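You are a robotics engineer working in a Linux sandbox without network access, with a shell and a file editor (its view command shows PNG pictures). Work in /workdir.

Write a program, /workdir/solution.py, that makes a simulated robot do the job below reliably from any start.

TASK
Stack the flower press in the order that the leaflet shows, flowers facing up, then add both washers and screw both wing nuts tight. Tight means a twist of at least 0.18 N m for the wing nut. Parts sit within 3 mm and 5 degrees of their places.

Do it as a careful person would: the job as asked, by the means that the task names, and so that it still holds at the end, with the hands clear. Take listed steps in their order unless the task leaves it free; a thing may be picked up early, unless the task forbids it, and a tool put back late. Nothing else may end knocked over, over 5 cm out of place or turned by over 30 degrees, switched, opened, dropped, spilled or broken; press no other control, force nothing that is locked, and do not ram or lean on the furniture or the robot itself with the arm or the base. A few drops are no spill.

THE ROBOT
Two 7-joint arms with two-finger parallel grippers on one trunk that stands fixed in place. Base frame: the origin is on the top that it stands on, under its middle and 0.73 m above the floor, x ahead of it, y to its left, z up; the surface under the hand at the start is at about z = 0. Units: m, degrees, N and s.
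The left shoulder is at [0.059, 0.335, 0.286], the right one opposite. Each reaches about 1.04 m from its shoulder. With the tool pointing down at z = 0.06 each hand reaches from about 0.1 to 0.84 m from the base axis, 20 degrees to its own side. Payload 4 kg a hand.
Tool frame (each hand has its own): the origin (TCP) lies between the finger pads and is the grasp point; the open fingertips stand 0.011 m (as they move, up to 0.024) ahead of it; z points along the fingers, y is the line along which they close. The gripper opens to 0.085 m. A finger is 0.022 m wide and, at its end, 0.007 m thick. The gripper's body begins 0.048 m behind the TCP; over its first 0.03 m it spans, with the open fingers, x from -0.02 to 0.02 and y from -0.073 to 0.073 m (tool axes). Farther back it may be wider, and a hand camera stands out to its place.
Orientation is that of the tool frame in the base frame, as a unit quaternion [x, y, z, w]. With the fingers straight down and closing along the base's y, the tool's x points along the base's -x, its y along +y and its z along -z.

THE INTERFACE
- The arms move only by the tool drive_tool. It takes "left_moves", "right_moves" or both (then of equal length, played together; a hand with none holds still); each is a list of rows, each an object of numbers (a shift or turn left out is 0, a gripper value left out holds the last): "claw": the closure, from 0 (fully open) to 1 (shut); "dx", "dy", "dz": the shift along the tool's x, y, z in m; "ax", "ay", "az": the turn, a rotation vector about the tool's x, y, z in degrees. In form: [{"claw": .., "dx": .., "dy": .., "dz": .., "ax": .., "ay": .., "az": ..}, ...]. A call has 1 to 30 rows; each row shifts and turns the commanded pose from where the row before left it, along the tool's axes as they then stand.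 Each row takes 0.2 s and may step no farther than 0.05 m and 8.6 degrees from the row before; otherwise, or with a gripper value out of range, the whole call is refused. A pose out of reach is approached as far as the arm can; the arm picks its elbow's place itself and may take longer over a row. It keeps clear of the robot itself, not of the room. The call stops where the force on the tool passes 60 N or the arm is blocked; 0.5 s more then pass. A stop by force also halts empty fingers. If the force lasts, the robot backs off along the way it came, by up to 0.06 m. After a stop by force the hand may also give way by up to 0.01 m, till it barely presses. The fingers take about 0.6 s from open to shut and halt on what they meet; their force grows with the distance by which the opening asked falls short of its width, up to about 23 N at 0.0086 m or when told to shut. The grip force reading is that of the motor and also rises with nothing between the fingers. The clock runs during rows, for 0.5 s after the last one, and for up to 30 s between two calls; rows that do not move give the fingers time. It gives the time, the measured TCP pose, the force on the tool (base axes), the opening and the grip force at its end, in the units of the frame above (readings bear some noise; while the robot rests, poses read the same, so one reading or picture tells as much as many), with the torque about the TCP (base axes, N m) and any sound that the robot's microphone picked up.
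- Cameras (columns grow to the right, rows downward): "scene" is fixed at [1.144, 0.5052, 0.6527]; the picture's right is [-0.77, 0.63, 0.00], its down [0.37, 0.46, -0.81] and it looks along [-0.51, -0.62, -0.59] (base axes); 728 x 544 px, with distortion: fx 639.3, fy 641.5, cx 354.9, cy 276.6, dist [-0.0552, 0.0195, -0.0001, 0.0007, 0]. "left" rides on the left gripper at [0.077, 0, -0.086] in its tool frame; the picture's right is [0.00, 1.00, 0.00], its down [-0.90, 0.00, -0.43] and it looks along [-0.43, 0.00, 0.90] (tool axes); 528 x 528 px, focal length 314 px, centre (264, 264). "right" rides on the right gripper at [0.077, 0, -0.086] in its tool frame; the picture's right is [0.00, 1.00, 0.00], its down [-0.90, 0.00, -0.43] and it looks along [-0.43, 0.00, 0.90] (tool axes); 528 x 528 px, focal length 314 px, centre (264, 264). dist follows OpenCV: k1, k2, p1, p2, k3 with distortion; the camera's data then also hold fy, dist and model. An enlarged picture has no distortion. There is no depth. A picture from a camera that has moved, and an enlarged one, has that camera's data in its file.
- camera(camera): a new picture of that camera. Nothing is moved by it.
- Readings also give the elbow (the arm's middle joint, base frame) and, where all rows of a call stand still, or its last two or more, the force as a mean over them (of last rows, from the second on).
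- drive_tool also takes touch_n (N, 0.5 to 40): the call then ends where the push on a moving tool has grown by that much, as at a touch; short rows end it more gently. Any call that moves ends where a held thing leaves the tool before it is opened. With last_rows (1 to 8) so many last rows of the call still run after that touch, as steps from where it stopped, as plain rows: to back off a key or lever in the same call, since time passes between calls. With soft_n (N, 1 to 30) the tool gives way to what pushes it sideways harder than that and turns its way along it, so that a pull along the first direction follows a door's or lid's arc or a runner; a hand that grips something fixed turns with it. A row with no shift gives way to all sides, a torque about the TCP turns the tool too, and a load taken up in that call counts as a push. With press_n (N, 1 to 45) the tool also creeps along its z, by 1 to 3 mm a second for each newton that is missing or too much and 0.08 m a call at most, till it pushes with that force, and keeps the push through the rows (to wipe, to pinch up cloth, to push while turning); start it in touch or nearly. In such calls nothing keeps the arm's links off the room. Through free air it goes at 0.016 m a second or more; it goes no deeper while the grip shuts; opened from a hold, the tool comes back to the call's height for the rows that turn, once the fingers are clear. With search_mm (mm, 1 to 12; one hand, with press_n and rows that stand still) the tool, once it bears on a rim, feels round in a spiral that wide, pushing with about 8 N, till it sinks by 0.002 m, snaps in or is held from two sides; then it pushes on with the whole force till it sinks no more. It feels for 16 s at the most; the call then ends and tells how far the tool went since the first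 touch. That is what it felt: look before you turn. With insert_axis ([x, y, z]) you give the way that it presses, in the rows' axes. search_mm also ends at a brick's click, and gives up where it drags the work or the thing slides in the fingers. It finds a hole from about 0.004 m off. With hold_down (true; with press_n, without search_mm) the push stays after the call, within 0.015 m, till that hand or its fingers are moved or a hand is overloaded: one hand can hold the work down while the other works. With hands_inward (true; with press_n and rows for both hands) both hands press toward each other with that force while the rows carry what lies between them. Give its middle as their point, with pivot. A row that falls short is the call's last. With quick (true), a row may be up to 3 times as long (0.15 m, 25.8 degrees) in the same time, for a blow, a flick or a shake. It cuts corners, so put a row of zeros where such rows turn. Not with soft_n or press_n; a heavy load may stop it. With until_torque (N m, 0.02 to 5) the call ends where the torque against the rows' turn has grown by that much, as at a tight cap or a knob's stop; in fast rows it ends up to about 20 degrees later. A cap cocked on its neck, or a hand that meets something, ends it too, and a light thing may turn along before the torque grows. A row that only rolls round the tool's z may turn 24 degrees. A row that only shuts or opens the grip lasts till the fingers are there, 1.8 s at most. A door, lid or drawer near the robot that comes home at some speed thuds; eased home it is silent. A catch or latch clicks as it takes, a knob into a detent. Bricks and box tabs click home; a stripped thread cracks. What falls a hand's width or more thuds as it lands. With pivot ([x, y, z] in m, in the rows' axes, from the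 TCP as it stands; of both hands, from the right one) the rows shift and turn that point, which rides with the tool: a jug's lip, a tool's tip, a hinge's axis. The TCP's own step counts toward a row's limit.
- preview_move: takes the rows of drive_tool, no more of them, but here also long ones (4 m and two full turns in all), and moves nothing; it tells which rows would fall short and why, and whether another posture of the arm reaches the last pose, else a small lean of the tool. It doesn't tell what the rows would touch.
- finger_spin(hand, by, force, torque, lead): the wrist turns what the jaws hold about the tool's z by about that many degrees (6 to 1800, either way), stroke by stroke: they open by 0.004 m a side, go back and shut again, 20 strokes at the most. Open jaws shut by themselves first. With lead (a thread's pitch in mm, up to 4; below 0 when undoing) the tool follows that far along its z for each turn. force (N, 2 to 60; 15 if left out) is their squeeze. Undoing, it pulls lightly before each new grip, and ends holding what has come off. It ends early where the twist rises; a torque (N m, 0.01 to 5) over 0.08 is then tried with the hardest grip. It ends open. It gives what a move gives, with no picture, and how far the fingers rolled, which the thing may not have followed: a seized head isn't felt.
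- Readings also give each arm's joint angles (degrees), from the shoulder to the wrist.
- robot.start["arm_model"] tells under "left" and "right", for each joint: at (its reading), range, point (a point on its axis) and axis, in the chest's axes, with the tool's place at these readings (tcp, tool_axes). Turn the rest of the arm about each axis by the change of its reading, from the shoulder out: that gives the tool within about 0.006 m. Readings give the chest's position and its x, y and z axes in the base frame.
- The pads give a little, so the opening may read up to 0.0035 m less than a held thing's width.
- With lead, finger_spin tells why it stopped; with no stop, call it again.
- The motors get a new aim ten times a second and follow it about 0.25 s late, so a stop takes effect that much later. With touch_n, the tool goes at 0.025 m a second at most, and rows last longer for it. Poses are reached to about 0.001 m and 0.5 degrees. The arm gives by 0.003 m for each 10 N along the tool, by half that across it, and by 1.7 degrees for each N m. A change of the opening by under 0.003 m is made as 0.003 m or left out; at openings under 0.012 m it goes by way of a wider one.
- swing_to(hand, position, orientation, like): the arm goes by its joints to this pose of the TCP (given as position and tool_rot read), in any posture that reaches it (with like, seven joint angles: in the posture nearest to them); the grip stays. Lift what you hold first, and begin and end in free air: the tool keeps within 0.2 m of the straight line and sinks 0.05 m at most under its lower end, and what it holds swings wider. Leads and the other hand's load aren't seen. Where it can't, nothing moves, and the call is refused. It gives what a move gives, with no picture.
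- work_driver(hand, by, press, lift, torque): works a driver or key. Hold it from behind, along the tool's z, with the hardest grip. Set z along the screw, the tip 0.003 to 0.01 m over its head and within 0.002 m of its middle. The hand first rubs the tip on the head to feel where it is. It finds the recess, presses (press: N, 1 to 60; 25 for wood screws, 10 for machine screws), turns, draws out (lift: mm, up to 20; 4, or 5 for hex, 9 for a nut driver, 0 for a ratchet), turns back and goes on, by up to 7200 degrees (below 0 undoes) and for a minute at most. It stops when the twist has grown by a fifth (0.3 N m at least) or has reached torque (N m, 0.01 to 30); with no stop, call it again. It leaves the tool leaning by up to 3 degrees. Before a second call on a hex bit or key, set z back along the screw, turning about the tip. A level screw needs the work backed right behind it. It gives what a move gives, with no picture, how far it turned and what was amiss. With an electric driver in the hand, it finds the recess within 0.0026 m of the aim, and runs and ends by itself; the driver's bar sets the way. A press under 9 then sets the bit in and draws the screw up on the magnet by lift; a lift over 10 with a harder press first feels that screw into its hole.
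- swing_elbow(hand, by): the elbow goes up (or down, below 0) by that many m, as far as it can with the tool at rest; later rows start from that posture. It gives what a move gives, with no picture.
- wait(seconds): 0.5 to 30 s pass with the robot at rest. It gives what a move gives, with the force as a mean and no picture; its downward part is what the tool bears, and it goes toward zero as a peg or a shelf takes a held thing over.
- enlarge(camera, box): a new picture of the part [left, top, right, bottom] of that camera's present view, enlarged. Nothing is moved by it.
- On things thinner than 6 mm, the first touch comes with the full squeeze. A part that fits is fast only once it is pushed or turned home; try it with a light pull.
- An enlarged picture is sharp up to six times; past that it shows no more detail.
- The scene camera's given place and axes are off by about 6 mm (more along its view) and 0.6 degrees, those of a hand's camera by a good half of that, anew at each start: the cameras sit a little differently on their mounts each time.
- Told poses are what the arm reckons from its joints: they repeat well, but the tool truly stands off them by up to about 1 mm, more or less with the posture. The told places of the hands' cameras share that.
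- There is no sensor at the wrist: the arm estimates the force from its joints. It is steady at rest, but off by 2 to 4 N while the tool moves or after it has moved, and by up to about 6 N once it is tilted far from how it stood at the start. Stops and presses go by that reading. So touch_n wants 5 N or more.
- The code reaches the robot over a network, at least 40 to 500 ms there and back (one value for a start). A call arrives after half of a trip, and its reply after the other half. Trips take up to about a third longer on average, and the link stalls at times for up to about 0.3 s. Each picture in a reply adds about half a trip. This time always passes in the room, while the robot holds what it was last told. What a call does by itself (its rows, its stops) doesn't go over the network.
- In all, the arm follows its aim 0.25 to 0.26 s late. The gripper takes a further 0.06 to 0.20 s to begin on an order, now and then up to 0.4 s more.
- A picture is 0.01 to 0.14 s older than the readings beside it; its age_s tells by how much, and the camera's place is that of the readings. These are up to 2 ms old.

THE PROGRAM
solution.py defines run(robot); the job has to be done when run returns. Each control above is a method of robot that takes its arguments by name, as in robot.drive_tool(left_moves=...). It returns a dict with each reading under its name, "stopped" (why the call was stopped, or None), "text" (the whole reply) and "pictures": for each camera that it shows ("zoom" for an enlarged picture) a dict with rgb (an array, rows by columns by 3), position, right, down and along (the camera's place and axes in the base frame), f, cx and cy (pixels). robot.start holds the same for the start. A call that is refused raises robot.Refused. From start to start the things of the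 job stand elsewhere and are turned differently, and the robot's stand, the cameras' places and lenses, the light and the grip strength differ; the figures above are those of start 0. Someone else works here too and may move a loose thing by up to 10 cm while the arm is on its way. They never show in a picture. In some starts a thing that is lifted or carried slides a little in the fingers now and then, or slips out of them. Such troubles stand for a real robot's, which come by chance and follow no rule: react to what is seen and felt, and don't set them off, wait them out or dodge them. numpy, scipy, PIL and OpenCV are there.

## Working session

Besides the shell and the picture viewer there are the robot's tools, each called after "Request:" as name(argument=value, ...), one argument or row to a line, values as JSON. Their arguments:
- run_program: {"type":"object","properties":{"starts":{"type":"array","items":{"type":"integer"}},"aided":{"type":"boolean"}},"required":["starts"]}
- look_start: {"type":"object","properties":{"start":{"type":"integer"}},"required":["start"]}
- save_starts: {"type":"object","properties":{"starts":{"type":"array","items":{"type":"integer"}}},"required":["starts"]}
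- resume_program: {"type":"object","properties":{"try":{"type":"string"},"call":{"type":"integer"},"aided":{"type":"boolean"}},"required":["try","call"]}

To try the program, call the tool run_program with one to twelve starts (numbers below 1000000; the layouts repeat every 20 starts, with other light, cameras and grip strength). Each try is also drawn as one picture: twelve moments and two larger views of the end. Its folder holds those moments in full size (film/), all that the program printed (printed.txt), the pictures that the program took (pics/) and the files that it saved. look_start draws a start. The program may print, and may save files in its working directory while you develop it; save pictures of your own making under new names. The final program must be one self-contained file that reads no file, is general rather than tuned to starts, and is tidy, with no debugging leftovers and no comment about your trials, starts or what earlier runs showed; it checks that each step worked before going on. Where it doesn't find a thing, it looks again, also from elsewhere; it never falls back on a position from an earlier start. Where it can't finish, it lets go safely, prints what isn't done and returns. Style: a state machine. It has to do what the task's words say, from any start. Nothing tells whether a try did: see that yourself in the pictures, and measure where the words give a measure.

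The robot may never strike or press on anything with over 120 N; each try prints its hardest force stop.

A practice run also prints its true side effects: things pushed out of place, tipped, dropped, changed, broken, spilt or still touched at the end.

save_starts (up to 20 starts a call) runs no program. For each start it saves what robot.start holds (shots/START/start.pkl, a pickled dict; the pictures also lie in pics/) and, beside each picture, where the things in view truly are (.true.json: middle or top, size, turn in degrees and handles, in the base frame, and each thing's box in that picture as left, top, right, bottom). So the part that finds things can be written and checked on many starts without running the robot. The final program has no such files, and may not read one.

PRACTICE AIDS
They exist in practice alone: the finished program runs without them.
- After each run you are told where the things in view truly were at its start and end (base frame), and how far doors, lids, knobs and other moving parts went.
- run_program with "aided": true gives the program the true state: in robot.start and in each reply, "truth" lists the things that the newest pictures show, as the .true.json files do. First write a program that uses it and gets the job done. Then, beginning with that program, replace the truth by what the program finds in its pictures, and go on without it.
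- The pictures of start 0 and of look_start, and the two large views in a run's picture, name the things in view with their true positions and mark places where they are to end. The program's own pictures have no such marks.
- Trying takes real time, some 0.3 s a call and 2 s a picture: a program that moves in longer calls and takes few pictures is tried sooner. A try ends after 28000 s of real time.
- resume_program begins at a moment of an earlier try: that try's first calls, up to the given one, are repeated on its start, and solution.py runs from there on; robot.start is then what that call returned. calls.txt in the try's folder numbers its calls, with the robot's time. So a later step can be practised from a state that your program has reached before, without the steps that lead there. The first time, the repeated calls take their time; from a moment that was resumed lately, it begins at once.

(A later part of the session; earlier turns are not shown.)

Request:
run_program(
  starts=[2001,2000,2002,2003,2010,2012,2016,2018],
  aided=true,
)

```text
start 2001: the program ran to its end; ended at 759 s after 401 calls; force stops 0; side effects: none; picture: runs/053_start2001/film.png
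truly, at the start (base frame, m): press base middle [0.548, 0.053, 0.041], turned 135.0 degrees; cardboard spacer middle [0.829, -0.048, 0.017], turned 133.0 degrees; fern blotter middle [0.387, 0.274, 0.016], turned 136.0 degrees; cardboard spacer middle [0.327, 0.214, 0.017], turned 134.0 degrees; poppy blotter middle [0.769, -0.108, 0.016], turned 133.0 degrees; cardboard spacer middle [0.709, -0.168, 0.017], turned 136.0 degrees; marigold blotter middle [0.267, 0.154, 0.016], turned 134.0 degrees; cardboard spacer middle [0.447, 0.334, 0.017], turned 133.0 degrees; lavender blotter middle [0.649, -0.228, 0.016], turned 136.0 degrees; cardboard spacer middle [0.638, 0.143, 0.017], turned 134.0 degrees; press lid middle [0.46, -0.015, 0.021], turned 134.0 degrees; washer middle [0.686, 0.0, 0.016], turned 135.0 degrees; washer middle [0.495, 0.191, 0.016], turned 135.0 degrees; wing nut middle [0.579, -0.119, 0.015], turned 120.0 degrees; wing nut middle [0.432, 0.098, 0.015], turned 96.0 degrees; flower press leaflet middle [0.314, -0.117, 0.133], turned 133.0 degrees
truly, at the end (base frame, m): press base middle [0.549, 0.052, 0.041], turned 137.0 degrees; cardboard spacer middle [0.829, -0.048, 0.017], turned 133.0 degrees; fern blotter middle [0.387, 0.274, 0.016], turned 136.0 degrees; cardboard spacer middle [0.327, 0.214, 0.017], turned 134.0 degrees; poppy blotter middle [0.769, -0.108, 0.016], turned 133.0 degrees; cardboard spacer middle [0.709, -0.168, 0.017], turned 136.0 degrees; marigold blotter middle [0.267, 0.154, 0.016], turned 134.0 degrees; cardboard spacer middle [0.447, 0.334, 0.017], turned 133.0 degrees; lavender blotter middle [0.649, -0.228, 0.016], turned 136.0 degrees; cardboard spacer middle [0.638, 0.143, 0.017], turned 134.0 degrees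; press lid middle [0.458, -0.018, 0.021], turned 136.0 degrees; washer middle [0.686, 0.0, 0.016], turned 135.0 degrees; washer middle [0.495, 0.191, 0.016], turned 153.0 degrees; wing nut middle [0.578, -0.091, 0.015], turned -162.0 degrees; wing nut middle [0.432, 0.1, 0.015], turned 96.0 degrees
33.6 err [0.  0.2 0.2]
     SEEN [552.842 -79.528  14.227] axis -154.566 tilt 90.28 0.309 0.953
     plan right [ 0.558 -0.081  0.116  1.434  0.   ] 0.698
     q r [11, 47, -29, 77, 24, 62, -43] [0.5 0.2 0. ] [-0.1  0.   0.1]
     NTRIAL 24 8 from 90 w 17.9 17.6 12.9 err [-0.4  0.3 -0.1]
     SEEN [564.151 -81.087  16.999] axis 82.802 tilt 0.774 -0.003 0.891
     plan right [  0.564  -0.081   0.116 341.929   0.   ] 0.695
     q r [13, 47, -25, 76, 21, 62, -59] [ 0.4  0.2 -0.6] [-0.1 -0.2  0.2]
     SEEN [565.769 -78.067  16.999] axis -134.412 tilt 0.646 -0.005 0.881
     plan right [  0.566  -0.078   0.116 341.19    0.   ] 0.7
     q r [13, 47, -25, 76, 21, 62, -60] [-0.1 -0.2  0.2] [-0.  -0.1 -0.2]
     SEEN [566.058 -91.161  12.473] axis -86.986 tilt 120.487 -0.019 0.943
     plan right [  0.566  -0.091   0.116 273.014   0.   ] 0.683
     q r [21, 44, -8, 77, 6, 59, -117] [-0.3 -0.1 -0.8] [ 0.2 -0.3  0.1]
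     NTRIAL 0 3 from 120 w 33.6 33.6 33.6 err [-0.3  0.1  0.1]
     SEEN [565.861 -92.539  12.264] axis -88.326 tilt 118.779 0.005 0.827
     plan right [  0.566  -0.092   0.116 259.674   0.   ] 0.697
     q r [23, 44, -4, 78, 3, 58, -128] [-0.3  0.   0.3] [ 0.  -0.1 -0. ]
     NTRIAL 12 3 from 119 w 33.6 33.6 33.6 err [-0.1  0.   0.1]
     SEEN [562.397 -90.306  13.535] axis -88.074 tilt 88.974 0.344 0.861
     plan right [ 0.564 -0.091  0.116 67.926  0.   ] 0.658
     q r [2, 52, -46, 77, 39, 66, 16] [-0.2  0.1  0.8] [-0.2  0.1 -0.2]
     stop r p [563.9 -90.8  31.8] [67.8  0. ] err [-0.1 -0.4 -0.2] F [1.3, -0.9, 2.4] w 0.0176 stopped in row 5 (right hand): the held thing left the tool; the commanded pose is now the 
     NTRIAL 24 3 from 89 w 17.6 17.6 13.7 err [0. 0. 0.]
     SEEN [567.854 -81.253  17.   ] axis -94.752 tilt 0.238 0.004 0.896
     plan right [ 0.568 -0.081  0.116 66.971  0.   ] 0.7
     q r [5, 52, -44, 75, 37, 67, 16] [ 0.1  0.4 -0.2] [ 0.  -0.1  0. ]
     SEEN [573.19  -85.313  14.517] axis -32.544 tilt 90.466 0.315 0.99
     plan right [  0.569  -0.083   0.116 147.456   0.   ] 0.68
     q r [-2, 59, -61, 75, 51, 74, 88] [-0.4  0.1  0.2] [-0.1  0.1 -0.1]
     stop r p [568.8 -82.9  37.6] [147.5  -0.1] err [-0.3 -0.2  0.8] F [0.0, 0.7, -0.1] w 0.0176 stopped in row 1 (right hand): the held thing left the tool; the commanded pose is now the 
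     NTRIAL 0 8 from 90 w 21.6 17.6 15.1 err [1.8 1.  5.9]
> finish ('nut', 1) t 752.4 n 399 cpu 85
     q r [-78, 26, -59, 74, 22, 92, 72] [1.  0.6 1. ] [-0.1  0.2  0.2]
Not done: tighten nut 1

start 2000: the program ran to its end; ended at 743 s after 437 calls; force stops 0; side effects: none; picture: runs/053_start2000/film.png
truly, at the start (base frame, m): press base middle [0.627, -0.17, 0.041], turned -98.0 degrees; cardboard spacer middle [0.752, -0.42, 0.017], turned 88.0 degrees; fern blotter middle [0.667, 0.12, 0.016], turned 91.0 degrees; cardboard spacer middle [0.582, 0.12, 0.017], turned 89.0 degrees; poppy blotter middle [0.667, -0.42, 0.016], turned 88.0 degrees; cardboard spacer middle [0.582, -0.42, 0.017], turned 91.0 degrees; marigold blotter middle [0.497, 0.12, 0.016], turned 89.0 degrees; cardboard spacer middle [0.752, 0.12, 0.017], turned 88.0 degrees; lavender blotter middle [0.497, -0.42, 0.016], turned 91.0 degrees; cardboard spacer middle [0.752, -0.15, 0.017], turned 89.0 degrees; press lid middle [0.497, -0.15, 0.021], turned 90.0 degrees; washer middle [0.685, -0.285, 0.016], turned 90.0 degrees; washer middle [0.685, -0.015, 0.016], turned 90.0 degrees; wing nut middle [0.555, -0.177, 0.015], turned -103.0 degrees; wing nut middle [0.596, -0.05, 0.015], turned 139.0 degrees; flower press leaflet middle [0.342, -0.125, 0.133], turned 89.0 degrees
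truly, at the end (base frame, m): press base middle [0.627, -0.169, 0.041], turned -98.0 degrees; cardboard spacer middle [0.753, -0.42, 0.017], turned 88.0 degrees; fern blotter middle [0.668, 0.12, 0.016], turned 92.0 degrees; cardboard spacer middle [0.583, 0.12, 0.017], turned 89.0 degrees; poppy blotter middle [0.668, -0.42, 0.016], turned 88.0 degrees; cardboard spacer middle [0.59, -0.421, 0.017], turned 99.0 degrees; marigold blotter middle [0.498, 0.12, 0.016], turned 89.0 degrees; cardboard spacer middle [0.753, 0.12, 0.017], turned 88.0 degrees; lavender blotter middle [0.496, -0.418, 0.016], turned 90.0 degrees; cardboard spacer middle [0.753, -0.15, 0.017], turned 89.0 degrees; press lid middle [0.498, -0.15, 0.021], turned 90.0 degrees; washer middle [0.685, -0.285, 0.016], turned 65.0 degrees; washer middle [0.685, -0.015, 0.016], turned 90.0 degrees; wing nut middle [0.535, -0.304, 0.015], turned -111.0 degrees; wing nut middle [0.598, -0.052, 0.015], turned 139.0 degrees; yellow t-shirt middle [0.419, -0.647, 0.033], its own corners (two of the hem, then the upper outer ends) [[0.372, -0.631, 0.001], [0.437, -0.635, 0.001], [0.504, -0.63, 0.001], [0.355, -0.686, 0.001]], the middle of its top edge [0.463, -0.644, 0.04], 18% lying open
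.798   16.999] axis 99.526 tilt 0.869 -0.01 0.941
     plan right [  0.541  -0.317   0.116 326.365   0.   ] 0.699
     q r [-16, 38, -27, 95, 21, 52, -53] [-0.4  0.2 -0. ] [ 0.  -0.  -0.1]
     SEEN [ 548.717 -306.066   16.998] axis 177.423 tilt 1.327 -0.02 0.95
     plan right [  0.549  -0.306   0.116 325.177   0.   ] 0.7
     q r [-14, 39, -27, 93, 21, 53, -55] [-0.4  0.3  0.2] [-0.  -0.1 -0.1]
     SEEN [ 548.949 -307.309   16.998] axis 169.654 tilt 1.333 -0.021 0.97
     plan right [  0.549  -0.307   0.116 325.616   0.   ] 0.7
     q r [-15, 39, -27, 93, 21, 53, -55] [-0.3  0.1  0.1] [ 0.1 -0.2  0.3]
     SEEN [ 541.263 -315.528   16.999] axis 90.443 tilt 0.882 -0.01 0.98
     plan right [  0.541  -0.316   0.116 321.048   0.   ] 0.699
     q r [-15, 38, -26, 95, 20, 52, -58] [-0.6 -0.1  0.3] [ 0. -0. -0.]
     SEEN [ 550.055 -298.755   11.688] axis 65.885 tilt 121.443 -0.004 0.92
     plan right [   0.548   -0.304    0.116 -114.115    0.   ] 0.681
     q r [-1, 36, -6, 93, 5, 51, -121] [-0.2 -0.3 -0.6] [-0.2  0.2  0.2]
     NTRIAL 0 8 from 121 w 33.6 33.6 33.6 err [ 0.  -0.1  0. ]
     SEEN [ 551.405 -296.888   13.499] axis 66.882 tilt 120.309 -0.011 0.99
     plan right [   0.551   -0.302    0.116 -101.118    0.   ] 0.697
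     q r [-2, 37, -8, 93, 7, 51, -110] [-0.1 -0.2 -0.5] [-0.1  0.2  0.1]
     NTRIAL 12 8 from 120 w 33.6 33.6 33.6 err [-0.4  0.2  0.1]
     SEEN [ 548.392 -296.527   11.007] axis 66.491 tilt 91.71 -0.284 0.922
     plan right [  0.55   -0.302   0.116 -89.509   0.   ] 0.697
     q r [-5, 37, -13, 93, 10, 51, -101] [-0.   0.4 -0.2] [-0.  -0.1 -0.2]
     NTRIAL 24 8 from 92 w 19.2 18.9 12.8 err [-0.2  0.2  0.3]
     SEEN [ 549.515 -307.085   16.999] axis 12.491 tilt 0.85 -0.007 0.871
     plan right [  0.55   -0.307   0.116 253.079   0.   ] 0.696
     q r [-2, 36, -8, 93, 6, 51, -114] [-0.1  0.3  0.1] [-0.1 -0.1  0.1]
     SEEN [ 550.666 -311.196   16.998] axis 102.472 tilt 1.061 -0.015 0.832
     plan right [  0.551  -0.311   0.116 245.087   0.   ] 0.698
     q r [-1, 36, -5, 93, 4, 51, -120] [ 0.4 -0.1  0.1] [-0.   0.1 -0.1]
     SEEN [ 532.162 -304.297   13.219] axis 160.322 tilt 121.101 0.013 0.952
     plan right [  0.533  -0.304   0.116 160.322   0.   ] 0.679
     q r [-35, 58, -73, 96, 58, 73, 110] [-0.2  0.  -0.2] [-0. -0. -0.]
     NTRIAL 0 3 from 121 w 33.6 33.6 33.6 err [-0.2  0.5 -0. ]
> finish ('nut', 1) t 738.3 n 435 cpu 97
     q r [-82, 29, -68, 74, 27, 94, 68] [-0.3 -0.2 -0.6] [-0.1  0.2  0.2]
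Not done: tighten nut 1

start 2002: the program ran to its end; ended at 705 s after 414 calls; force stops 0; side effects: none; picture: runs/053_start2002/film.png
truly, at the start (base frame, m): press base middle [0.417, -0.176, 0.041], turned -165.0 degrees; cardboard spacer middle [0.603, -0.37, 0.017], turned 88.0 degrees; fern blotter middle [0.517, 0.17, 0.016], turned 92.0 degrees; cardboard spacer middle [0.433, 0.17, 0.017], turned 89.0 degrees; poppy blotter middle [0.518, -0.37, 0.016], turned 88.0 degrees; cardboard spacer middle [0.433, -0.37, 0.017], turned 91.0 degrees; marigold blotter middle [0.348, 0.17, 0.016], turned 89.0 degrees; cardboard spacer middle [0.602, 0.17, 0.017], turned 88.0 degrees; lavender blotter middle [0.348, -0.37, 0.016], turned 92.0 degrees; cardboard spacer middle [0.603, -0.1, 0.017], turned 89.0 degrees; press lid middle [0.356, -0.349, 0.024], turned -96.0 degrees; washer middle [0.535, -0.235, 0.016], turned 90.0 degrees; washer middle [0.535, 0.035, 0.016], turned 90.0 degrees; wing nut middle [0.48, -0.254, 0.015], turned -24.0 degrees; wing nut middle [0.473, 0.0, 0.015], turned 45.0 degrees; blue project board middle [0.475, -0.1, 0.008], turned 90.0 degrees
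truly, at the end (base frame, m): press base middle [0.416, -0.176, 0.041], turned -166.0 degrees; cardboard spacer middle [0.603, -0.37, 0.017], turned 88.0 degrees; fern blotter middle [0.517, 0.17, 0.016], turned 92.0 degrees; cardboard spacer middle [0.433, 0.17, 0.017], turned 89.0 degrees; poppy blotter middle [0.518, -0.37, 0.016], turned 88.0 degrees; cardboard spacer middle [0.433, -0.37, 0.017], turned 91.0 degrees; marigold blotter middle [0.348, 0.17, 0.016], turned 89.0 degrees; cardboard spacer middle [0.602, 0.17, 0.017], turned 88.0 degrees; lavender blotter middle [0.348, -0.37, 0.016], turned 92.0 degrees; cardboard spacer middle [0.603, -0.1, 0.017], turned 89.0 degrees; press lid middle [0.356, -0.349, 0.024], turned -96.0 degrees; washer middle [0.534, -0.236, 0.016], turned 78.0 degrees; washer middle [0.535, 0.035, 0.016], turned 90.0 degrees; wing nut middle [0.478, -0.253, 0.015], turned -24.0 degrees; wing nut middle [0.42, -0.094, 0.015], turned -20.0 degrees; yellow t-shirt middle [0.269, -0.597, 0.033], its own corners (two of the hem, then the upper outer ends) [[0.222, -0.581, 0.001], [0.287, -0.585, 0.001], [0.354, -0.58, 0.001], [0.205, -0.636, 0.001]], the middle of its top edge [0.313, -0.594, 0.04], 18% lying open
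.367  0.   ] 0.683
     q r [12, 37, -35, 100, 26, 51, -10] [ 0.3  0.5 -0. ] [0.3 0.1 0.2]
     NTRIAL 12 3 from 121 w 33.7 33.7 33.7 err [ 0.5  0.2 -0.2]
     SEEN [428.189 -71.728  13.358] axis 36.241 tilt 89.604 -0.329 0.933
     plan right [ 0.429 -0.073  0.116 60.241  0.   ] 0.697
     q r [10, 38, -38, 101, 29, 51, 0] [ 0.1 -0.3 -0.5] [0.1 0.  0.1]
     NTRIAL 24 3 from 90 w 18.5 18.5 12.8 err [-0.2 -0.   0.6]
     SEEN [425.009 -80.222  16.999] axis -57.304 tilt 0.965 0.013 0.97
     plan right [ 0.425 -0.08   0.116 81.361  0.   ] 0.695
     q r [6, 40, -44, 102, 34, 52, 17] [0.2 0.1 0.2] [-0.1  0.2 -0.4]
     SEEN [435.271 -80.097  13.244] axis 5.5 tilt 119.799 0.009 0.924
     plan right [ 0.43  -0.081  0.116  5.5    0.   ] 0.681
     q r [18, 34, -24, 102, 17, 48, -44] [-0.1  0.  -0.1] [ 0.3 -0.1 -0.1]
     NTRIAL 0 8 from 120 w 33.7 33.7 33.7 err [ 0.3 -0.3  1. ]
     SEEN [436.308 -80.674  13.354] axis 4.922 tilt 116.9 -0.022 0.891
     plan right [ 0.431 -0.083  0.116 16.922  0.   ] 0.697
     q r [15, 35, -27, 102, 20, 48, -35] [0.1 0.2 0.1] [ 0.1  0.1 -0.1]
     NTRIAL 12 8 from 117 w 33.2 33.2 33.2 err [ 0.2 -0.2  0.1]
     SEEN [434.055 -78.813  13.232] axis 2.839 tilt 89.277 -0.338 0.933
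     plan right [ 0.43  -0.082  0.116 26.839  0.   ] 0.698
     q r [14, 35, -30, 102, 22, 49, -27] [ 0.7  0.1 -0.3] [ 0.1  0.1 -0. ]
     NTRIAL 24 8 from 89 w 17.6 17.6 12.8 err [ 0.2 -0.2  0.6]
     SEEN [428.878 -82.001  16.999] axis 139.545 tilt 0.938 0.012 0.96
     plan right [ 0.429 -0.082  0.116  4.384  0.   ] 0.694
     q r [17, 34, -24, 102, 18, 47, -45] [ 0.5  0.4 -0. ] [0.3 0.  0.1]
     SEEN [421.125 -76.326  16.999] axis -141.021 tilt 0.698 0.01 0.911
     plan right [ 0.421 -0.076  0.116  3.013  0.   ] 0.7
     q r [19, 34, -23, 103, 17, 47, -47] [ 0.1 -0.4 -0.3] [ 0.2 -0.1 -0.1]
     SEEN [417.618 -93.9    13.5  ] axis -109.769 tilt 120.897 0.015 0.938
     plan right [ 0.418 -0.093  0.116 70.231  0.   ] 0.683
     q r [6, 37, -42, 105, 32, 50, 8] [-0.1  0.3  0. ] [-0.2 -0.   0. ]
     NTRIAL 0 3 from 121 w 33.7 33.7 33.7 err [ 0.2 -0.4  0.1]
     SEEN [416.969 -94.675  14.462] axis -109.485 tilt 120.871 0.008 1.0
     plan right [ 0.418 -0.095  0.116 58.515  0.   ] 0.697
     q r [7, 36, -39, 105, 30, 49, -2] [-0.   0.3 -0.2] [-0.2 -0.   0.1]
     NTRIAL 12 3 from 121 w 33.7 33.7 33.7 err [-0.2 -0.1  0.4]
> finish ('nut', 1) t 699.8 n 412 cpu 92
     q r [-56, 17, -18, 76, 5, 88, 8] [-0.6  0.5 -1.2] [0.1 0.4 0.3]
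Not done: tighten nut 1

start 2003: the program ran to its end; ended at 813 s after 420 calls; force stops 0; side effects: none; picture: runs/053_start2003/film.png
truly, at the start (base frame, m): press base middle [0.625, -0.15, 0.041], turned 90.0 degrees; cardboard spacer middle [0.753, -0.42, 0.017], turned 88.0 degrees; fern blotter middle [0.667, 0.12, 0.016], turned 92.0 degrees; cardboard spacer middle [0.583, 0.12, 0.017], turned 89.0 degrees; poppy blotter middle [0.668, -0.42, 0.016], turned 88.0 degrees; cardboard spacer middle [0.583, -0.42, 0.017], turned 91.0 degrees; marigold blotter middle [0.498, 0.12, 0.016], turned 89.0 degrees; cardboard spacer middle [0.752, 0.12, 0.017], turned 88.0 degrees; lavender blotter middle [0.498, -0.42, 0.019], turned 92.0 degrees; cardboard spacer middle [0.753, -0.15, 0.017], turned 89.0 degrees; press lid middle [0.519, -0.29, 0.019], turned -92.0 degrees; washer middle [0.685, -0.285, 0.016], turned 90.0 degrees; washer middle [0.685, -0.015, 0.016], turned 90.0 degrees; wing nut middle [0.535, -0.159, 0.015], turned -21.0 degrees; wing nut middle [0.595, -0.046, 0.015], turned -167.0 degrees; flower press leaflet middle [0.333, -0.099, 0.133], turned 92.0 degrees
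truly, at the end (base frame, m): press base middle [0.623, -0.151, 0.041], turned 92.0 degrees; cardboard spacer middle [0.753, -0.42, 0.017], turned 88.0 degrees; fern blotter middle [0.668, 0.12, 0.016], turned 92.0 degrees; cardboard spacer middle [0.583, 0.12, 0.017], turned 89.0 degrees; poppy blotter middle [0.668, -0.42, 0.016], turned 88.0 degrees; cardboard spacer middle [0.583, -0.42, 0.017], turned 92.0 degrees; marigold blotter middle [0.498, 0.12, 0.016], turned 89.0 degrees; cardboard spacer middle [0.753, 0.12, 0.017], turned 88.0 degrees; lavender blotter middle [0.498, -0.42, 0.019], turned 92.0 degrees; cardboard spacer middle [0.753, -0.15, 0.017], turned 89.0 degrees; press lid middle [0.519, -0.29, 0.019], turned -92.0 degrees; washer middle [0.684, -0.284, 0.016], turned 88.0 degrees; washer middle [0.685, -0.015, 0.016], turned 90.0 degrees; wing nut middle [0.538, -0.143, 0.017], turned 144.0 degrees; wing nut middle [0.595, -0.046, 0.015], turned -167.0 degrees; yellow t-shirt middle [0.419, -0.647, 0.033], its own corners (two of the hem, then the upper outer ends) [[0.372, -0.631, 0.001], [0.437, -0.635, 0.001], [0.504, -0.63, 0.001], [0.355, -0.686, 0.001]], the middle of its top edge [0.463, -0.644, 0.04], 18% lying open
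 21, 54, -66] [-0.3 -0.2  0.1] [ 0.1 -0.1 -0.2]
     SEEN [ 538.825 -142.88    16.999] axis 104.043 tilt 0.734 -0.009 0.814
     plan right [  0.539  -0.143   0.116 331.435   0.   ] 0.7
     q r [6, 42, -26, 88, 21, 55, -67] [-0.3 -0.4  0.6] [ 0.2 -0.  -0.1]
     SEEN [ 533.718 -152.105   16.999] axis 110.736 tilt 0.79 -0.011 0.931
     plan right [  0.534  -0.152   0.116 330.618   0.   ] 0.7
     q r [4, 41, -26, 89, 21, 54, -67] [ 0.2 -0.1  0.3] [ 0.2 -0.   0.2]
     SEEN [ 534.32  -151.704   16.999] axis 107.832 tilt 0.69 -0.009 0.94
     plan right [  0.534  -0.152   0.116 327.104   0.   ] 0.699
     q r [5, 41, -25, 89, 20, 54, -70] [-0.1 -0.3  0.4] [ 0.1 -0.1  0.2]
     SEEN [ 537.759 -144.802   16.999] axis 95.536 tilt 0.798 -0.009 0.782
     plan right [  0.538  -0.145   0.116 325.804   0.   ] 0.7
     q r [7, 41, -24, 88, 19, 55, -70] [ 0.3 -0.3  0.5] [ 0.2 -0.  -0.2]
     SEEN [ 532.446 -155.088   16.999] axis 104.125 tilt 0.63 -0.008 0.931
     plan right [  0.532  -0.155   0.116 324.842   0.   ] 0.7
     q r [5, 40, -24, 90, 19, 54, -71] [ 0.2 -0.4  0.4] [ 0.2 -0.  -0.1]
     SEEN [ 538.548 -142.151   16.999] axis 84.149 tilt 0.637 -0.005 0.833
     plan right [  0.539  -0.142   0.116 324.95    0.   ] 0.7
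     q r [7, 41, -24, 88, 19, 55, -72] [-0.1  0.3  0.3] [ 0.3 -0.1 -0. ]
     SEEN [ 532.807 -151.927   16.999] axis -155.587 tilt 0.925 -0.008 0.825
     plan right [  0.533  -0.152   0.116 325.073   0.   ] 0.7
     q r [6, 40, -25, 90, 19, 54, -71] [-0.4 -0.4  0.3] [ 0.2 -0.   0.1]
     SEEN [ 532.468 -151.822   16.998] axis -148.282 tilt 1.072 -0.007 0.808
     plan right [  0.532  -0.152   0.116 324.784   0.   ] 0.7
     q r [5, 41, -25, 90, 19, 54, -71] [-0.2 -0.   0.7] [ 0.2 -0.1 -0.2]
     SEEN [ 532.851 -151.962   16.998] axis -150.57 tilt 1.105 -0.008 0.825
     plan right [  0.533  -0.152   0.116 324.231   0.   ] 0.7
     q r [6, 40, -24, 90, 18, 54, -72] [-0.1 -0.   0.5] [ 0.2 -0.1  0.1]
     SEEN [ 533.832 -149.858   16.999] axis 102.43 tilt 0.702 -0.009 0.871
     plan right [  0.534  -0.15    0.116 324.834   0.   ] 0.7
     q r [6, 41, -25, 89, 19, 54, -72] [ 0.1 -0.3  0.5] [ 0.3 -0.2  0.1]
     SEEN [ 535.914 -146.767   16.999] axis -156.749 tilt 0.997 -0.009 0.853
     plan right [  0.536  -0.147   0.116 325.168   0.   ] 0.7
     q r [6, 41, -25, 89, 20, 55, -72] [-0.2 -0.4 -0.7] [0.1 0.3 0.1]
> finish ('nut', 1) t 808.3 n 418 cpu 120
     q r [-47, 16, -5, 76, 1, 88, -58] [1.9 1.2 0.8] [ 0.3 -0.3 -0. ]
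Not done: tighten nut 1

start 2010: the program ran to its end; ended at 764 s after 450 calls; force stops 0; side effects: none; picture: runs/053_start2010/film.png
truly, at the start (base frame, m): press base middle [0.506, -0.02, 0.041], turned -63.0 degrees; cardboard spacer middle [0.758, -0.119, 0.017], turned 133.0 degrees; fern blotter middle [0.316, 0.203, 0.016], turned 136.0 degrees; cardboard spacer middle [0.256, 0.143, 0.017], turned 134.0 degrees; poppy blotter middle [0.698, -0.179, 0.016], turned 133.0 degrees; cardboard spacer middle [0.638, -0.239, 0.017], turned 136.0 degrees; marigold blotter middle [0.196, 0.083, 0.016], turned 134.0 degrees; cardboard spacer middle [0.377, 0.263, 0.017], turned 133.0 degrees; lavender blotter middle [0.578, -0.299, 0.016], turned 136.0 degrees; cardboard spacer middle [0.567, 0.072, 0.017], turned 134.0 degrees; press lid middle [0.387, -0.108, 0.021], turned 135.0 degrees; washer middle [0.615, -0.071, 0.016], turned 135.0 degrees; washer middle [0.424, 0.12, 0.016], turned 135.0 degrees; wing nut middle [0.426, -0.065, 0.015], turned -165.0 degrees; wing nut middle [0.29, 0.019, 0.015], turned 84.0 degrees; flower press leaflet middle [0.298, -0.237, 0.133], turned 135.0 degrees
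truly, at the end (base frame, m): press base middle [0.506, -0.02, 0.041], turned -62.0 degrees; cardboard spacer middle [0.758, -0.119, 0.017], turned 133.0 degrees; fern blotter middle [0.316, 0.203, 0.016], turned 136.0 degrees; cardboard spacer middle [0.256, 0.143, 0.017], turned 134.0 degrees; poppy blotter middle [0.698, -0.179, 0.016], turned 133.0 degrees; cardboard spacer middle [0.638, -0.239, 0.017], turned 136.0 degrees; marigold blotter middle [0.196, 0.083, 0.016], turned 134.0 degrees; cardboard spacer middle [0.377, 0.263, 0.017], turned 133.0 degrees; lavender blotter middle [0.578, -0.299, 0.016], turned 136.0 degrees; cardboard spacer middle [0.567, 0.072, 0.017], turned 134.0 degrees; press lid middle [0.387, -0.108, 0.021], turned 135.0 degrees; washer middle [0.615, -0.072, 0.016], turned 155.0 degrees; washer middle [0.424, 0.12, 0.016], turned 135.0 degrees; wing nut middle [0.424, -0.065, 0.015], turned -165.0 degrees; wing nut middle [0.4, -0.004, 0.017], turned -62.0 degrees

     plan right [  0.405  -0.012   0.116 370.874   0.   ] 0.698
     q r [18, 40, -38, 97, 30, 53, -58] [-0.7  0.2  0.1] [ 0.2 -0.   0.2]
     NTRIAL 24 8 from 89 w 17.6 17.6 12.8 err [-0.9 -0.   0.5]
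     SEEN [403.29  -12.377  16.998] axis -73.842 tilt 1.087 0.005 0.95
     plan right [ 0.403 -0.012  0.116 32.901  0.   ] 0.695
     q r [16, 42, -44, 97, 34, 55, -40] [ 0.3 -0.1  0.2] [ 0. -0.  0.]
     SEEN [399.354  -7.243  16.999] axis -88.833 tilt 0.787 0.007 0.843
     plan right [ 0.399 -0.007  0.116 31.445  0.   ] 0.7
     q r [16, 42, -44, 97, 34, 56, -42] [-0.4 -0.  -0. ] [ 0.2 -0.1 -0.2]
     SEEN [392.864  -2.025  16.999] axis -69.387 tilt 0.992 0.004 0.95
     plan right [ 0.393 -0.002  0.116 32.753  0.   ] 0.7
     q r [17, 42, -44, 97, 34, 55, -42] [-0.7 -0.2 -0.2] [ 0.2 -0.1  0.2]
     SEEN [390.175   0.369  13.278] axis 137.142 tilt 120.709 -0.003 0.97
     plan right [  0.39    0.      0.116 -42.858   0.   ] 0.681
     q r [29, 36, -25, 98, 19, 50, -104] [-0.2  0.4 -0.3] [0.3 0.1 0.2]
     NTRIAL 0 3 from 121 w 33.7 33.7 33.7 err [-0.5 -0.1  0.8]
     SEEN [388.979   1.018  13.525] axis 136.514 tilt 120.128 0.001 1.0
     plan right [  0.389   0.      0.116 -55.486   0.   ] 0.697
     q r [31, 36, -21, 98, 16, 49, -115] [-0.3  0.3 -0.1] [0.2 0.1 0. ]
     NTRIAL 12 3 from 120 w 33.1 33.1 33.1 err [-0.5  0.5 -0. ]
     SEEN [389.199  -0.431  11.484] axis 135.82 tilt 90.779 -0.286 0.962
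     plan right [  0.39    0.001   0.116 -20.18    0.   ] 0.691
     q r [26, 38, -30, 98, 23, 51, -85] [-0.5  0.4  0. ] [ 0.  -0.  -0.1]
     NTRIAL 24 3 from 91 w 17.3 17.6 2.9 err [-0.5  0.3  1. ]
     SEEN [412.03   -7.684  16.998] axis 68.982 tilt 1.072 -0.0 0.856
     plan right [  0.412  -0.008   0.116 338.979   0.   ] 0.7
     q r [23, 39, -31, 96, 24, 52, -84] [-0.3  0.3 -0.3] [ 0. -0. -0.]
     SEEN [399.367   3.99   11.609] axis 89.815 tilt 121.164 0.008 0.95
     plan right [ 0.399 -0.001  0.116 89.815  0.   ] 0.672
     q r [11, 48, -58, 96, 46, 62, 7] [-0.2 -1.  -0.2] [-0.1  0.3  0.1]
     NTRIAL 0 8 from 121 w 33.7 33.7 33.7 err [-0.9  0.   0.3]
     SEEN [397.887  -0.844   9.458] axis 85.796 tilt 86.566 -0.34 0.904
     plan right [ 0.399 -0.006  0.116 97.796  0.   ] 0.698
     q r [9, 49, -60, 96, 47, 63, 14] [ 0.4  0.1 -0.5] [-0.   0.   0.1]
     NTRIAL 12 8 from 87 w 18.0 18.0 12.8 err [-0.9  0.4  0.7]
> finish ('nut', 1) t 757.6 n 448 cpu 111
     q r [-73, 22, -48, 74, 17, 90, 7] [-0.2 -0.6 -0.3] [-0.2 -0.2  0.2]
Not done: tighten nut 1

start 2012: the program ran to its end; ended at 863 s after 449 calls; force stops 0; side effects: none; picture: runs/053_start2012/film.png
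truly, at the start (base frame, m): press base middle [0.477, 0.053, 0.041], turned 135.0 degrees; cardboard spacer middle [0.758, -0.048, 0.017], turned 133.0 degrees; fern blotter middle [0.316, 0.274, 0.016], turned 136.0 degrees; cardboard spacer middle [0.256, 0.214, 0.017], turned 134.0 degrees; poppy blotter middle [0.698, -0.108, 0.016], turned 133.0 degrees; cardboard spacer middle [0.638, -0.168, 0.017], turned 136.0 degrees; marigold blotter middle [0.196, 0.154, 0.016], turned 134.0 degrees; cardboard spacer middle [0.377, 0.334, 0.017], turned 133.0 degrees; lavender blotter middle [0.578, -0.228, 0.016], turned 136.0 degrees; cardboard spacer middle [0.567, 0.143, 0.017], turned 134.0 degrees; press lid middle [0.387, -0.037, 0.021], turned 135.0 degrees; washer middle [0.615, 0.0, 0.016], turned 135.0 degrees; washer middle [0.424, 0.191, 0.016], turned 135.0 degrees; wing nut middle [0.442, -0.014, 0.015], turned 87.0 degrees; wing nut middle [0.315, 0.091, 0.015], turned -142.0 degrees; flower press leaflet middle [0.303, -0.188, 0.133], turned 138.0 degrees
truly, at the end (base frame, m): press base middle [0.479, 0.053, 0.041], turned 135.0 degrees; cardboard spacer middle [0.758, -0.048, 0.017], turned 133.0 degrees; fern blotter middle [0.316, 0.274, 0.016], turned 136.0 degrees; cardboard spacer middle [0.256, 0.214, 0.017], turned 134.0 degrees; poppy blotter middle [0.698, -0.108, 0.016], turned 133.0 degrees; cardboard spacer middle [0.638, -0.168, 0.017], turned 136.0 degrees; marigold blotter middle [0.196, 0.154, 0.016], turned 134.0 degrees; cardboard spacer middle [0.377, 0.334, 0.017], turned 133.0 degrees; lavender blotter middle [0.578, -0.228, 0.016], turned 136.0 degrees; cardboard spacer middle [0.567, 0.143, 0.017], turned 134.0 degrees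; press lid middle [0.387, -0.037, 0.021], turned 135.0 degrees; washer middle [0.615, -0.001, 0.016], turned 138.0 degrees; washer middle [0.424, 0.191, 0.016], turned 135.0 degrees; wing nut middle [0.442, -0.016, 0.015], turned 87.0 degrees; wing nut middle [0.367, 0.167, 0.015], turned 159.0 degrees
08 0.953
     plan right [  0.366   0.162   0.116 106.73    0.   ] 0.596
     q r [39, 53, -40, 72, 34, 67, 26] [-0.  -0.3 -0. ] [0.2 0.1 0. ]
     NTRIAL 0 3 from 89 w 18.5 18.5 0.0 err [-0.2 -0.1  0.4]
     SEEN [344.253 132.571  13.911] axis -130.358 tilt 119.64 -0.029 0.937
     plan right [   0.345    0.133    0.116 -220.358    0.   ] 0.692
     q r [33, 52, -49, 80, 41, 66, 52] [-0.6 -0.1  0.4] [-0.  -0.1 -0. ]
     SEEN [367.381 140.868  13.53 ] axis 53.82 tilt 121.105 0.023 0.913
     plan right [ 0.367  0.141  0.116 41.82   0.   ] 0.659
     q r [43, 47, -25, 76, 21, 61, -30] [ 0.2  0.5 -0.7] [0.1 0.1 0.1]
     NTRIAL 12 3 from 121 w 33.7 33.7 33.7 err [ 0.  -0.2  0. ]
     SEEN [367.712 137.917  13.331] axis 57.679 tilt 89.522 0.322 0.963
     plan right [ 0.367  0.139  0.116 33.679  0.   ] 0.689
     q r [44, 46, -24, 77, 19, 60, -37] [-0.5  0.1  0.6] [ 0.2  0.  -0.1]
     stop r p [367.  139.5  32.5] [33.5  0. ] err [0.  0.3 0.8] F [-0.8, -1.0, 2.0] w 0.0163 stopped in row 5 (right hand): the held thing left the tool; the commanded pose is now the 
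     NTRIAL 24 3 from 90 w 16.3 16.3 12.9 err [0. 0. 0.]
     SEEN [357.233 132.641  16.997] axis -80.315 tilt 1.51 0.014 0.819
     plan right [ 0.357  0.133  0.116 40.998  0.   ] 0.698
     q r [43, 46, -25, 79, 21, 60, -32] [0.1 0.6 0.2] [-0.1 -0.  -0. ]
     SEEN [385.105 140.991  12.785] axis -34.298 tilt 120.745 -0.003 0.951
     plan right [  0.381   0.144   0.116 325.702   0.   ] 0.619
     q r [52, 46, -7, 74, 6, 60, -94] [ 0.1 -0.1  0.3] [-0.  -0.1  0.2]
     NTRIAL 0 8 from 121 w 33.7 33.7 33.7 err [ 0.1 -0.3 -0.2]
     SEEN [383.89  145.02   11.498] axis -39.4 tilt 87.544 -0.314 0.943
     plan right [  0.379   0.147   0.116 332.6     0.   ] 0.629
     q r [52, 46, -8, 74, 6, 61, -88] [-0.3  0.3  0.1] [-0.1 -0.1  0.2]
     NTRIAL 12 8 from 88 w 17.0 16.3 12.9 err [0.6 2.  2.7]
     SEEN [369.74  151.307  16.997] axis -137.403 tilt 1.368 -0.016 0.947
     plan right [  0.37    0.151   0.116 353.569   0.   ] 0.643
     q r [50, 46, -13, 74, 11, 61, -71] [1.  1.2 1.8] [ 0.  -0.2  0.2]
     SEEN [373.798 164.813  13.726] axis 92.401 tilt 121.051 -0.002 0.922
     plan right [  0.377   0.16    0.116 -63.599   0.   ] 0.57
     q r [57, 47, 1, 71, -1, 62, -120] [-0.8  0.4 -1.6] [ 0.  -0.1  0.1]
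     NTRIAL 24 8 from 121 w 27.4 27.4 27.4 err [-0.2  0.   0.5]
> finish ('nut', 1) t 851.9 n 446 cpu 99
     q r [-19, 18, 34, 76, -10, 89, -58] [ 0.  -0.9  0.2] [-0.1 -0.2 -0.1]
Not done: tighten nut 1

start 2016: the program ran to its end; ended at 749 s after 410 calls; force stops 0; side effects: none; picture: runs/053_start2016/film.png
truly, at the start (base frame, m): press base middle [0.407, 0.053, 0.041], turned 135.0 degrees; cardboard spacer middle [0.688, -0.048, 0.017], turned 133.0 degrees; fern blotter middle [0.246, 0.274, 0.016], turned 136.0 degrees; cardboard spacer middle [0.186, 0.214, 0.017], turned 134.0 degrees; poppy blotter middle [0.628, -0.108, 0.016], turned 133.0 degrees; cardboard spacer middle [0.569, -0.17, 0.017], turned 136.0 degrees; marigold blotter middle [0.126, 0.154, 0.016], turned 134.0 degrees; cardboard spacer middle [0.306, 0.334, 0.017], turned 133.0 degrees; lavender blotter middle [0.507, -0.228, 0.016], turned 136.0 degrees; cardboard spacer middle [0.497, 0.143, 0.017], turned 134.0 degrees; press lid middle [0.551, -0.019, 0.02], turned -127.0 degrees; washer middle [0.354, 0.191, 0.016], turned 135.0 degrees; wing nut middle [0.391, -0.025, 0.015], turned 169.0 degrees; wing nut middle [0.403, 0.132, 0.015], turned -41.0 degrees; yellow t-shirt middle [0.613, -0.444, 0.033], its own corners (two of the hem, then the upper outer ends) [[0.567, -0.466, 0.001], [0.617, -0.423, 0.001], [0.66, -0.372, 0.001], [0.594, -0.517, 0.001]], the middle of its top edge [0.641, -0.411, 0.04], 18% lying open; flower press leaflet middle [0.264, -0.212, 0.133], turned 135.0 degrees
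truly, at the end (base frame, m): press base middle [0.408, 0.051, 0.041], turned 137.0 degrees; cardboard spacer middle [0.688, -0.048, 0.017], turned 133.0 degrees; fern blotter middle [0.246, 0.274, 0.016], turned 136.0 degrees; cardboard spacer middle [0.186, 0.214, 0.017], turned 134.0 degrees; poppy blotter middle [0.628, -0.108, 0.016], turned 133.0 degrees; cardboard spacer middle [0.569, -0.17, 0.017], turned 136.0 degrees; marigold blotter middle [0.126, 0.154, 0.016], turned 134.0 degrees; cardboard spacer middle [0.306, 0.334, 0.017], turned 133.0 degrees; lavender blotter middle [0.507, -0.228, 0.016], turned 136.0 degrees; cardboard spacer middle [0.497, 0.143, 0.017], turned 134.0 degrees; press lid middle [0.555, -0.021, 0.019], turned -130.0 degrees; washer middle [0.353, 0.19, 0.016], turned 134.0 degrees; wing nut middle [0.272, 0.052, 0.017], turned -103.0 degrees; wing nut middle [0.405, 0.13, 0.015], turned -40.0 degrees; yellow t-shirt middle [0.613, -0.444, 0.033], its own corners (two of the hem, then the upper outer ends) [[0.567, -0.466, 0.001], [0.617, -0.423, 0.001], [0.66, -0.372, 0.001], [0.594, -0.517, 0.001]], the middle of its top edge [0.641, -0.411, 0.04], 18% lying open
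 right [ 0.269  0.057  0.116 64.392  0.   ] 0.7
     q r [42, 34, -29, 103, 21, 48, -17] [ 0.2 -0.3 -0.1] [0.1 0.  0.3]
     SEEN [268.65   56.097  16.999] axis -143.876 tilt 0.934 0.014 0.825
     plan right [ 0.269  0.056  0.116 64.094  0.   ] 0.7
     q r [42, 34, -29, 103, 22, 48, -18] [ 0.3 -0.5  0. ] [-0.2  0.1 -0. ]
     SEEN [268.831  56.431  16.999] axis -129.225 tilt 0.875 0.015 0.816
     plan right [ 0.269  0.056  0.116 64.209  0.   ] 0.7
     q r [42, 34, -29, 103, 21, 48, -17] [ 0.4  0.2 -0.2] [-0.  -0.2  0.1]
     SEEN [268.376  56.069  16.999] axis -139.678 tilt 0.942 0.015 0.806
     plan right [ 0.268  0.056  0.116 64.25   0.   ] 0.7
     q r [43, 34, -28, 103, 21, 48, -16] [-0.2 -0.3  0.2] [-0.  -0.   0.1]
     SEEN [271.304  55.046  16.999] axis -134.669 tilt 0.876 0.014 0.824
     plan right [ 0.271  0.055  0.116 65.287  0.   ] 0.7
     q r [42, 34, -29, 103, 21, 48, -16] [ 0.1 -0.6 -0.1] [-0.  -0.   0.1]
     SEEN [268.02   56.313  16.999] axis -140.598 tilt 0.91 0.014 0.806
     plan right [ 0.268  0.056  0.116 65.153  0.   ] 0.7
     q r [42, 34, -29, 103, 22, 48, -16] [ 0.2 -0.   0.1] [ 0.1 -0.1  0. ]
     SEEN [274.671  53.454  16.999] axis -128.731 tilt 0.907 0.015 0.794
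     plan right [ 0.275  0.053  0.116 67.405  0.   ] 0.699
     q r [41, 34, -29, 103, 21, 48, -13] [-0.1 -0.5 -0.2] [-0.1  0.1  0. ]
     SEEN [268.198  56.885  16.999] axis -83.601 tilt 0.982 0.015 0.95
     plan right [ 0.268  0.057  0.116 71.029  0.   ] 0.699
     q r [41, 35, -30, 103, 23, 48, -11] [-0.1  0.6  0.1] [ 0.1  0.  -0. ]
     SEEN [268.384  55.192  16.999] axis -77.067 tilt 0.882 0.014 0.94
     plan right [ 0.268  0.055  0.116 75.539  0.   ] 0.699
     q r [40, 35, -32, 103, 24, 49, -8] [ 0.3 -0.3 -0.2] [-0.  -0.   0.1]
     SEEN [278.438  52.796  16.999] axis -70.86 tilt 0.813 0.012 0.784
     plan right [ 0.278  0.053  0.116 75.386  0.   ] 0.7
     q r [39, 35, -32, 103, 24, 49, -6] [-0.1 -0.2  0. ] [ 0.1 -0.1 -0. ]
     SEEN [273.672  54.617  16.999] axis -144.872 tilt 1.036 0.013 0.796
     plan right [ 0.274  0.055  0.116 78.813  0.   ] 0.699
     q r [39, 36, -33, 103, 25, 49, -5] [-0.1 -0.2  0. ] [0.  0.1 0.1]
     SEEN [279.1    53.374  16.999] axis -68.799 tilt 0.816 0.012 0.775
     plan right [ 0.279  0.053  0.116 78.731  0.   ] 0.7
     q r [38, 36, -33, 102, 25, 49, -4] [-0.1 -0.1 -0.1] [-0. -0.  0.]
> finish ('nut', 1) t 743.3 n 408 cpu 122
     q r [-42, 16, 2, 75, -1, 88, 14] [-0.6  2.3  0.5] [0.3 0.  0.3]
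Not done: tighten nut 1

start 2018: the program ran to its end; ended at 793 s after 478 calls; force stops 0; side effects: none; picture: runs/053_start2018/film.png
truly, at the start (base frame, m): press base middle [0.511, -0.064, 0.041], turned 46.0 degrees; cardboard spacer middle [0.758, -0.119, 0.017], turned 133.0 degrees; fern blotter middle [0.316, 0.203, 0.016], turned 136.0 degrees; cardboard spacer middle [0.256, 0.143, 0.017], turned 134.0 degrees; poppy blotter middle [0.698, -0.179, 0.016], turned 133.0 degrees; cardboard spacer middle [0.638, -0.239, 0.017], turned 136.0 degrees; marigold blotter middle [0.196, 0.083, 0.016], turned 134.0 degrees; cardboard spacer middle [0.377, 0.263, 0.017], turned 133.0 degrees; lavender blotter middle [0.578, -0.299, 0.016], turned 136.0 degrees; cardboard spacer middle [0.567, 0.072, 0.017], turned 134.0 degrees; press lid middle [0.556, -0.264, 0.024], turned -49.0 degrees; washer middle [0.615, -0.071, 0.016], turned 135.0 degrees; washer middle [0.424, 0.12, 0.016], turned 135.0 degrees; wing nut middle [0.462, -0.184, 0.015], turned -62.0 degrees; wing nut middle [0.445, 0.053, 0.015], turned -10.0 degrees; blue project board middle [0.477, -0.018, 0.008], turned 135.0 degrees
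truly, at the end (base frame, m): press base middle [0.512, -0.063, 0.041], turned 46.0 degrees; cardboard spacer middle [0.758, -0.119, 0.017], turned 133.0 degrees; fern blotter middle [0.317, 0.203, 0.016], turned 136.0 degrees; cardboard spacer middle [0.256, 0.143, 0.017], turned 134.0 degrees; poppy blotter middle [0.698, -0.179, 0.016], turned 133.0 degrees; cardboard spacer middle [0.638, -0.239, 0.017], turned 136.0 degrees; marigold blotter middle [0.196, 0.083, 0.016], turned 134.0 degrees; cardboard spacer middle [0.377, 0.263, 0.017], turned 133.0 degrees; lavender blotter middle [0.578, -0.299, 0.016], turned 136.0 degrees; cardboard spacer middle [0.568, 0.072, 0.017], turned 134.0 degrees; press lid middle [0.556, -0.264, 0.024], turned -49.0 degrees; washer middle [0.615, -0.071, 0.016], turned 135.0 degrees; washer middle [0.424, 0.12, 0.016], turned 136.0 degrees; wing nut middle [0.463, -0.186, 0.015], turned -62.0 degrees; wing nut middle [0.427, 0.013, 0.015], turned -167.0 degrees
-0.     0.116 43.543  0.   ] 0.7
     q l [44, 38, 7, 90, -5, 53, -80] [ 0.  -0.3  0.9] [ 0.  -0.1  0. ]
     SEEN [438.761   5.464  16.999] axis -80.661 tilt 0.724 0.007 0.911
     plan left [ 0.439  0.005  0.116 44.792  0.   ] 0.7
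     q l [44, 37, 6, 92, -5, 52, -81] [0.8 0.1 0.5] [ 0.  -0.1  0.1]
     SEEN [439.773   5.376  16.999] axis -57.077 tilt 0.708 0.002 0.842
     plan left [ 0.44   0.005  0.116 43.997  0.   ] 0.7
     q l [45, 37, 7, 91, -5, 52, -80] [-0.2  0.3  0.7] [ 0.1 -0.  -0.2]
     SEEN [444.723   1.653  16.999] axis 158.853 tilt 0.781 0.006 0.941
     plan left [ 0.445  0.002  0.116 43.764  0.   ] 0.7
     q l [44, 38, 6, 90, -4, 52, -80] [-0.2 -0.2  0.2] [ 0.1  0.1 -0. ]
     SEEN [443.828   1.143  16.999] axis 165.261 tilt 0.927 0.008 0.921
     plan left [ 0.444  0.001  0.116 45.806  0.   ] 0.699
     q l [45, 38, 7, 90, -5, 52, -82] [-0.3 -0.5  0.6] [-0.1  0.1  0.1]
     SEEN [440.111   5.44   16.999] axis -72.465 tilt 0.79 0.007 0.901
     plan left [ 0.44   0.005  0.116 45.879  0.   ] 0.7
     q l [45, 37, 8, 92, -6, 52, -81] [-0.3 -0.4  0.5] [-0.   0.   0.2]
     SEEN [441.78    3.463  16.999] axis 160.063 tilt 0.735 0.005 0.941
     plan left [ 0.442  0.003  0.116 46.035  0.   ] 0.7
     q l [45, 37, 7, 91, -5, 52, -82] [-0.1 -0.3  0.5] [-0.  0.  0.]
     SEEN [445.519  -0.898  16.999] axis -77.689 tilt 0.733 0.007 0.846
     plan left [ 0.446 -0.001  0.116 45.688  0.   ] 0.7
     q l [45, 38, 8, 90, -6, 53, -81] [-0.3  0.  -0. ] [0.1 0.1 0. ]
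     SEEN [437.47    7.816  16.999] axis 170.292 tilt 0.734 0.007 0.853
     plan left [ 0.437  0.008  0.116 45.955  0.   ] 0.7
     q l [45, 37, 7, 92, -5, 52, -82] [ 0.4  0.5 -0.4] [0.1 0.1 0.3]
     SEEN [446.338  -0.08   16.999] axis 161.71 tilt 0.724 0.006 0.97
     plan left [ 0.446 -0.     0.116 44.69   0.   ] 0.7
     q l [45, 38, 7, 90, -6, 53, -80] [ 0.3  0.1 -0.3] [ 0.  -0.1 -0.1]
     SEEN [445.689   0.334  16.999] axis 158.972 tilt 0.797 0.006 0.96
     plan left [ 0.446  0.     0.116 44.857  0.   ] 0.7
     q l [44, 38, 7, 90, -5, 53, -81] [ 0.3 -0.  -0.7] [ 0.1 -0.   0.1]
     SEEN [433.509  13.823  13.387] axis 127.343 tilt 121.37 -0.0 0.903
     plan left [  0.439   0.012   0.116 -28.657   0.   ] 0.682
     q l [32, 38, -12, 92, 10, 52, -19] [-0.4 -0.3 -0. ] [ 0.1 -0.1  0.3]
     NTRIAL 24 8 from 121 w 26.9 26.9 26.9 err [0.1 0.1 0.8]
> finish ('nut', 1) t 783.8 n 475 cpu 117
     q l [-30, 17, 18, 75, -5, 88, -3] [ 0.4  0.8 -0.5] [-0.2  0.1  0.2]
Not done: tighten nut 1
```

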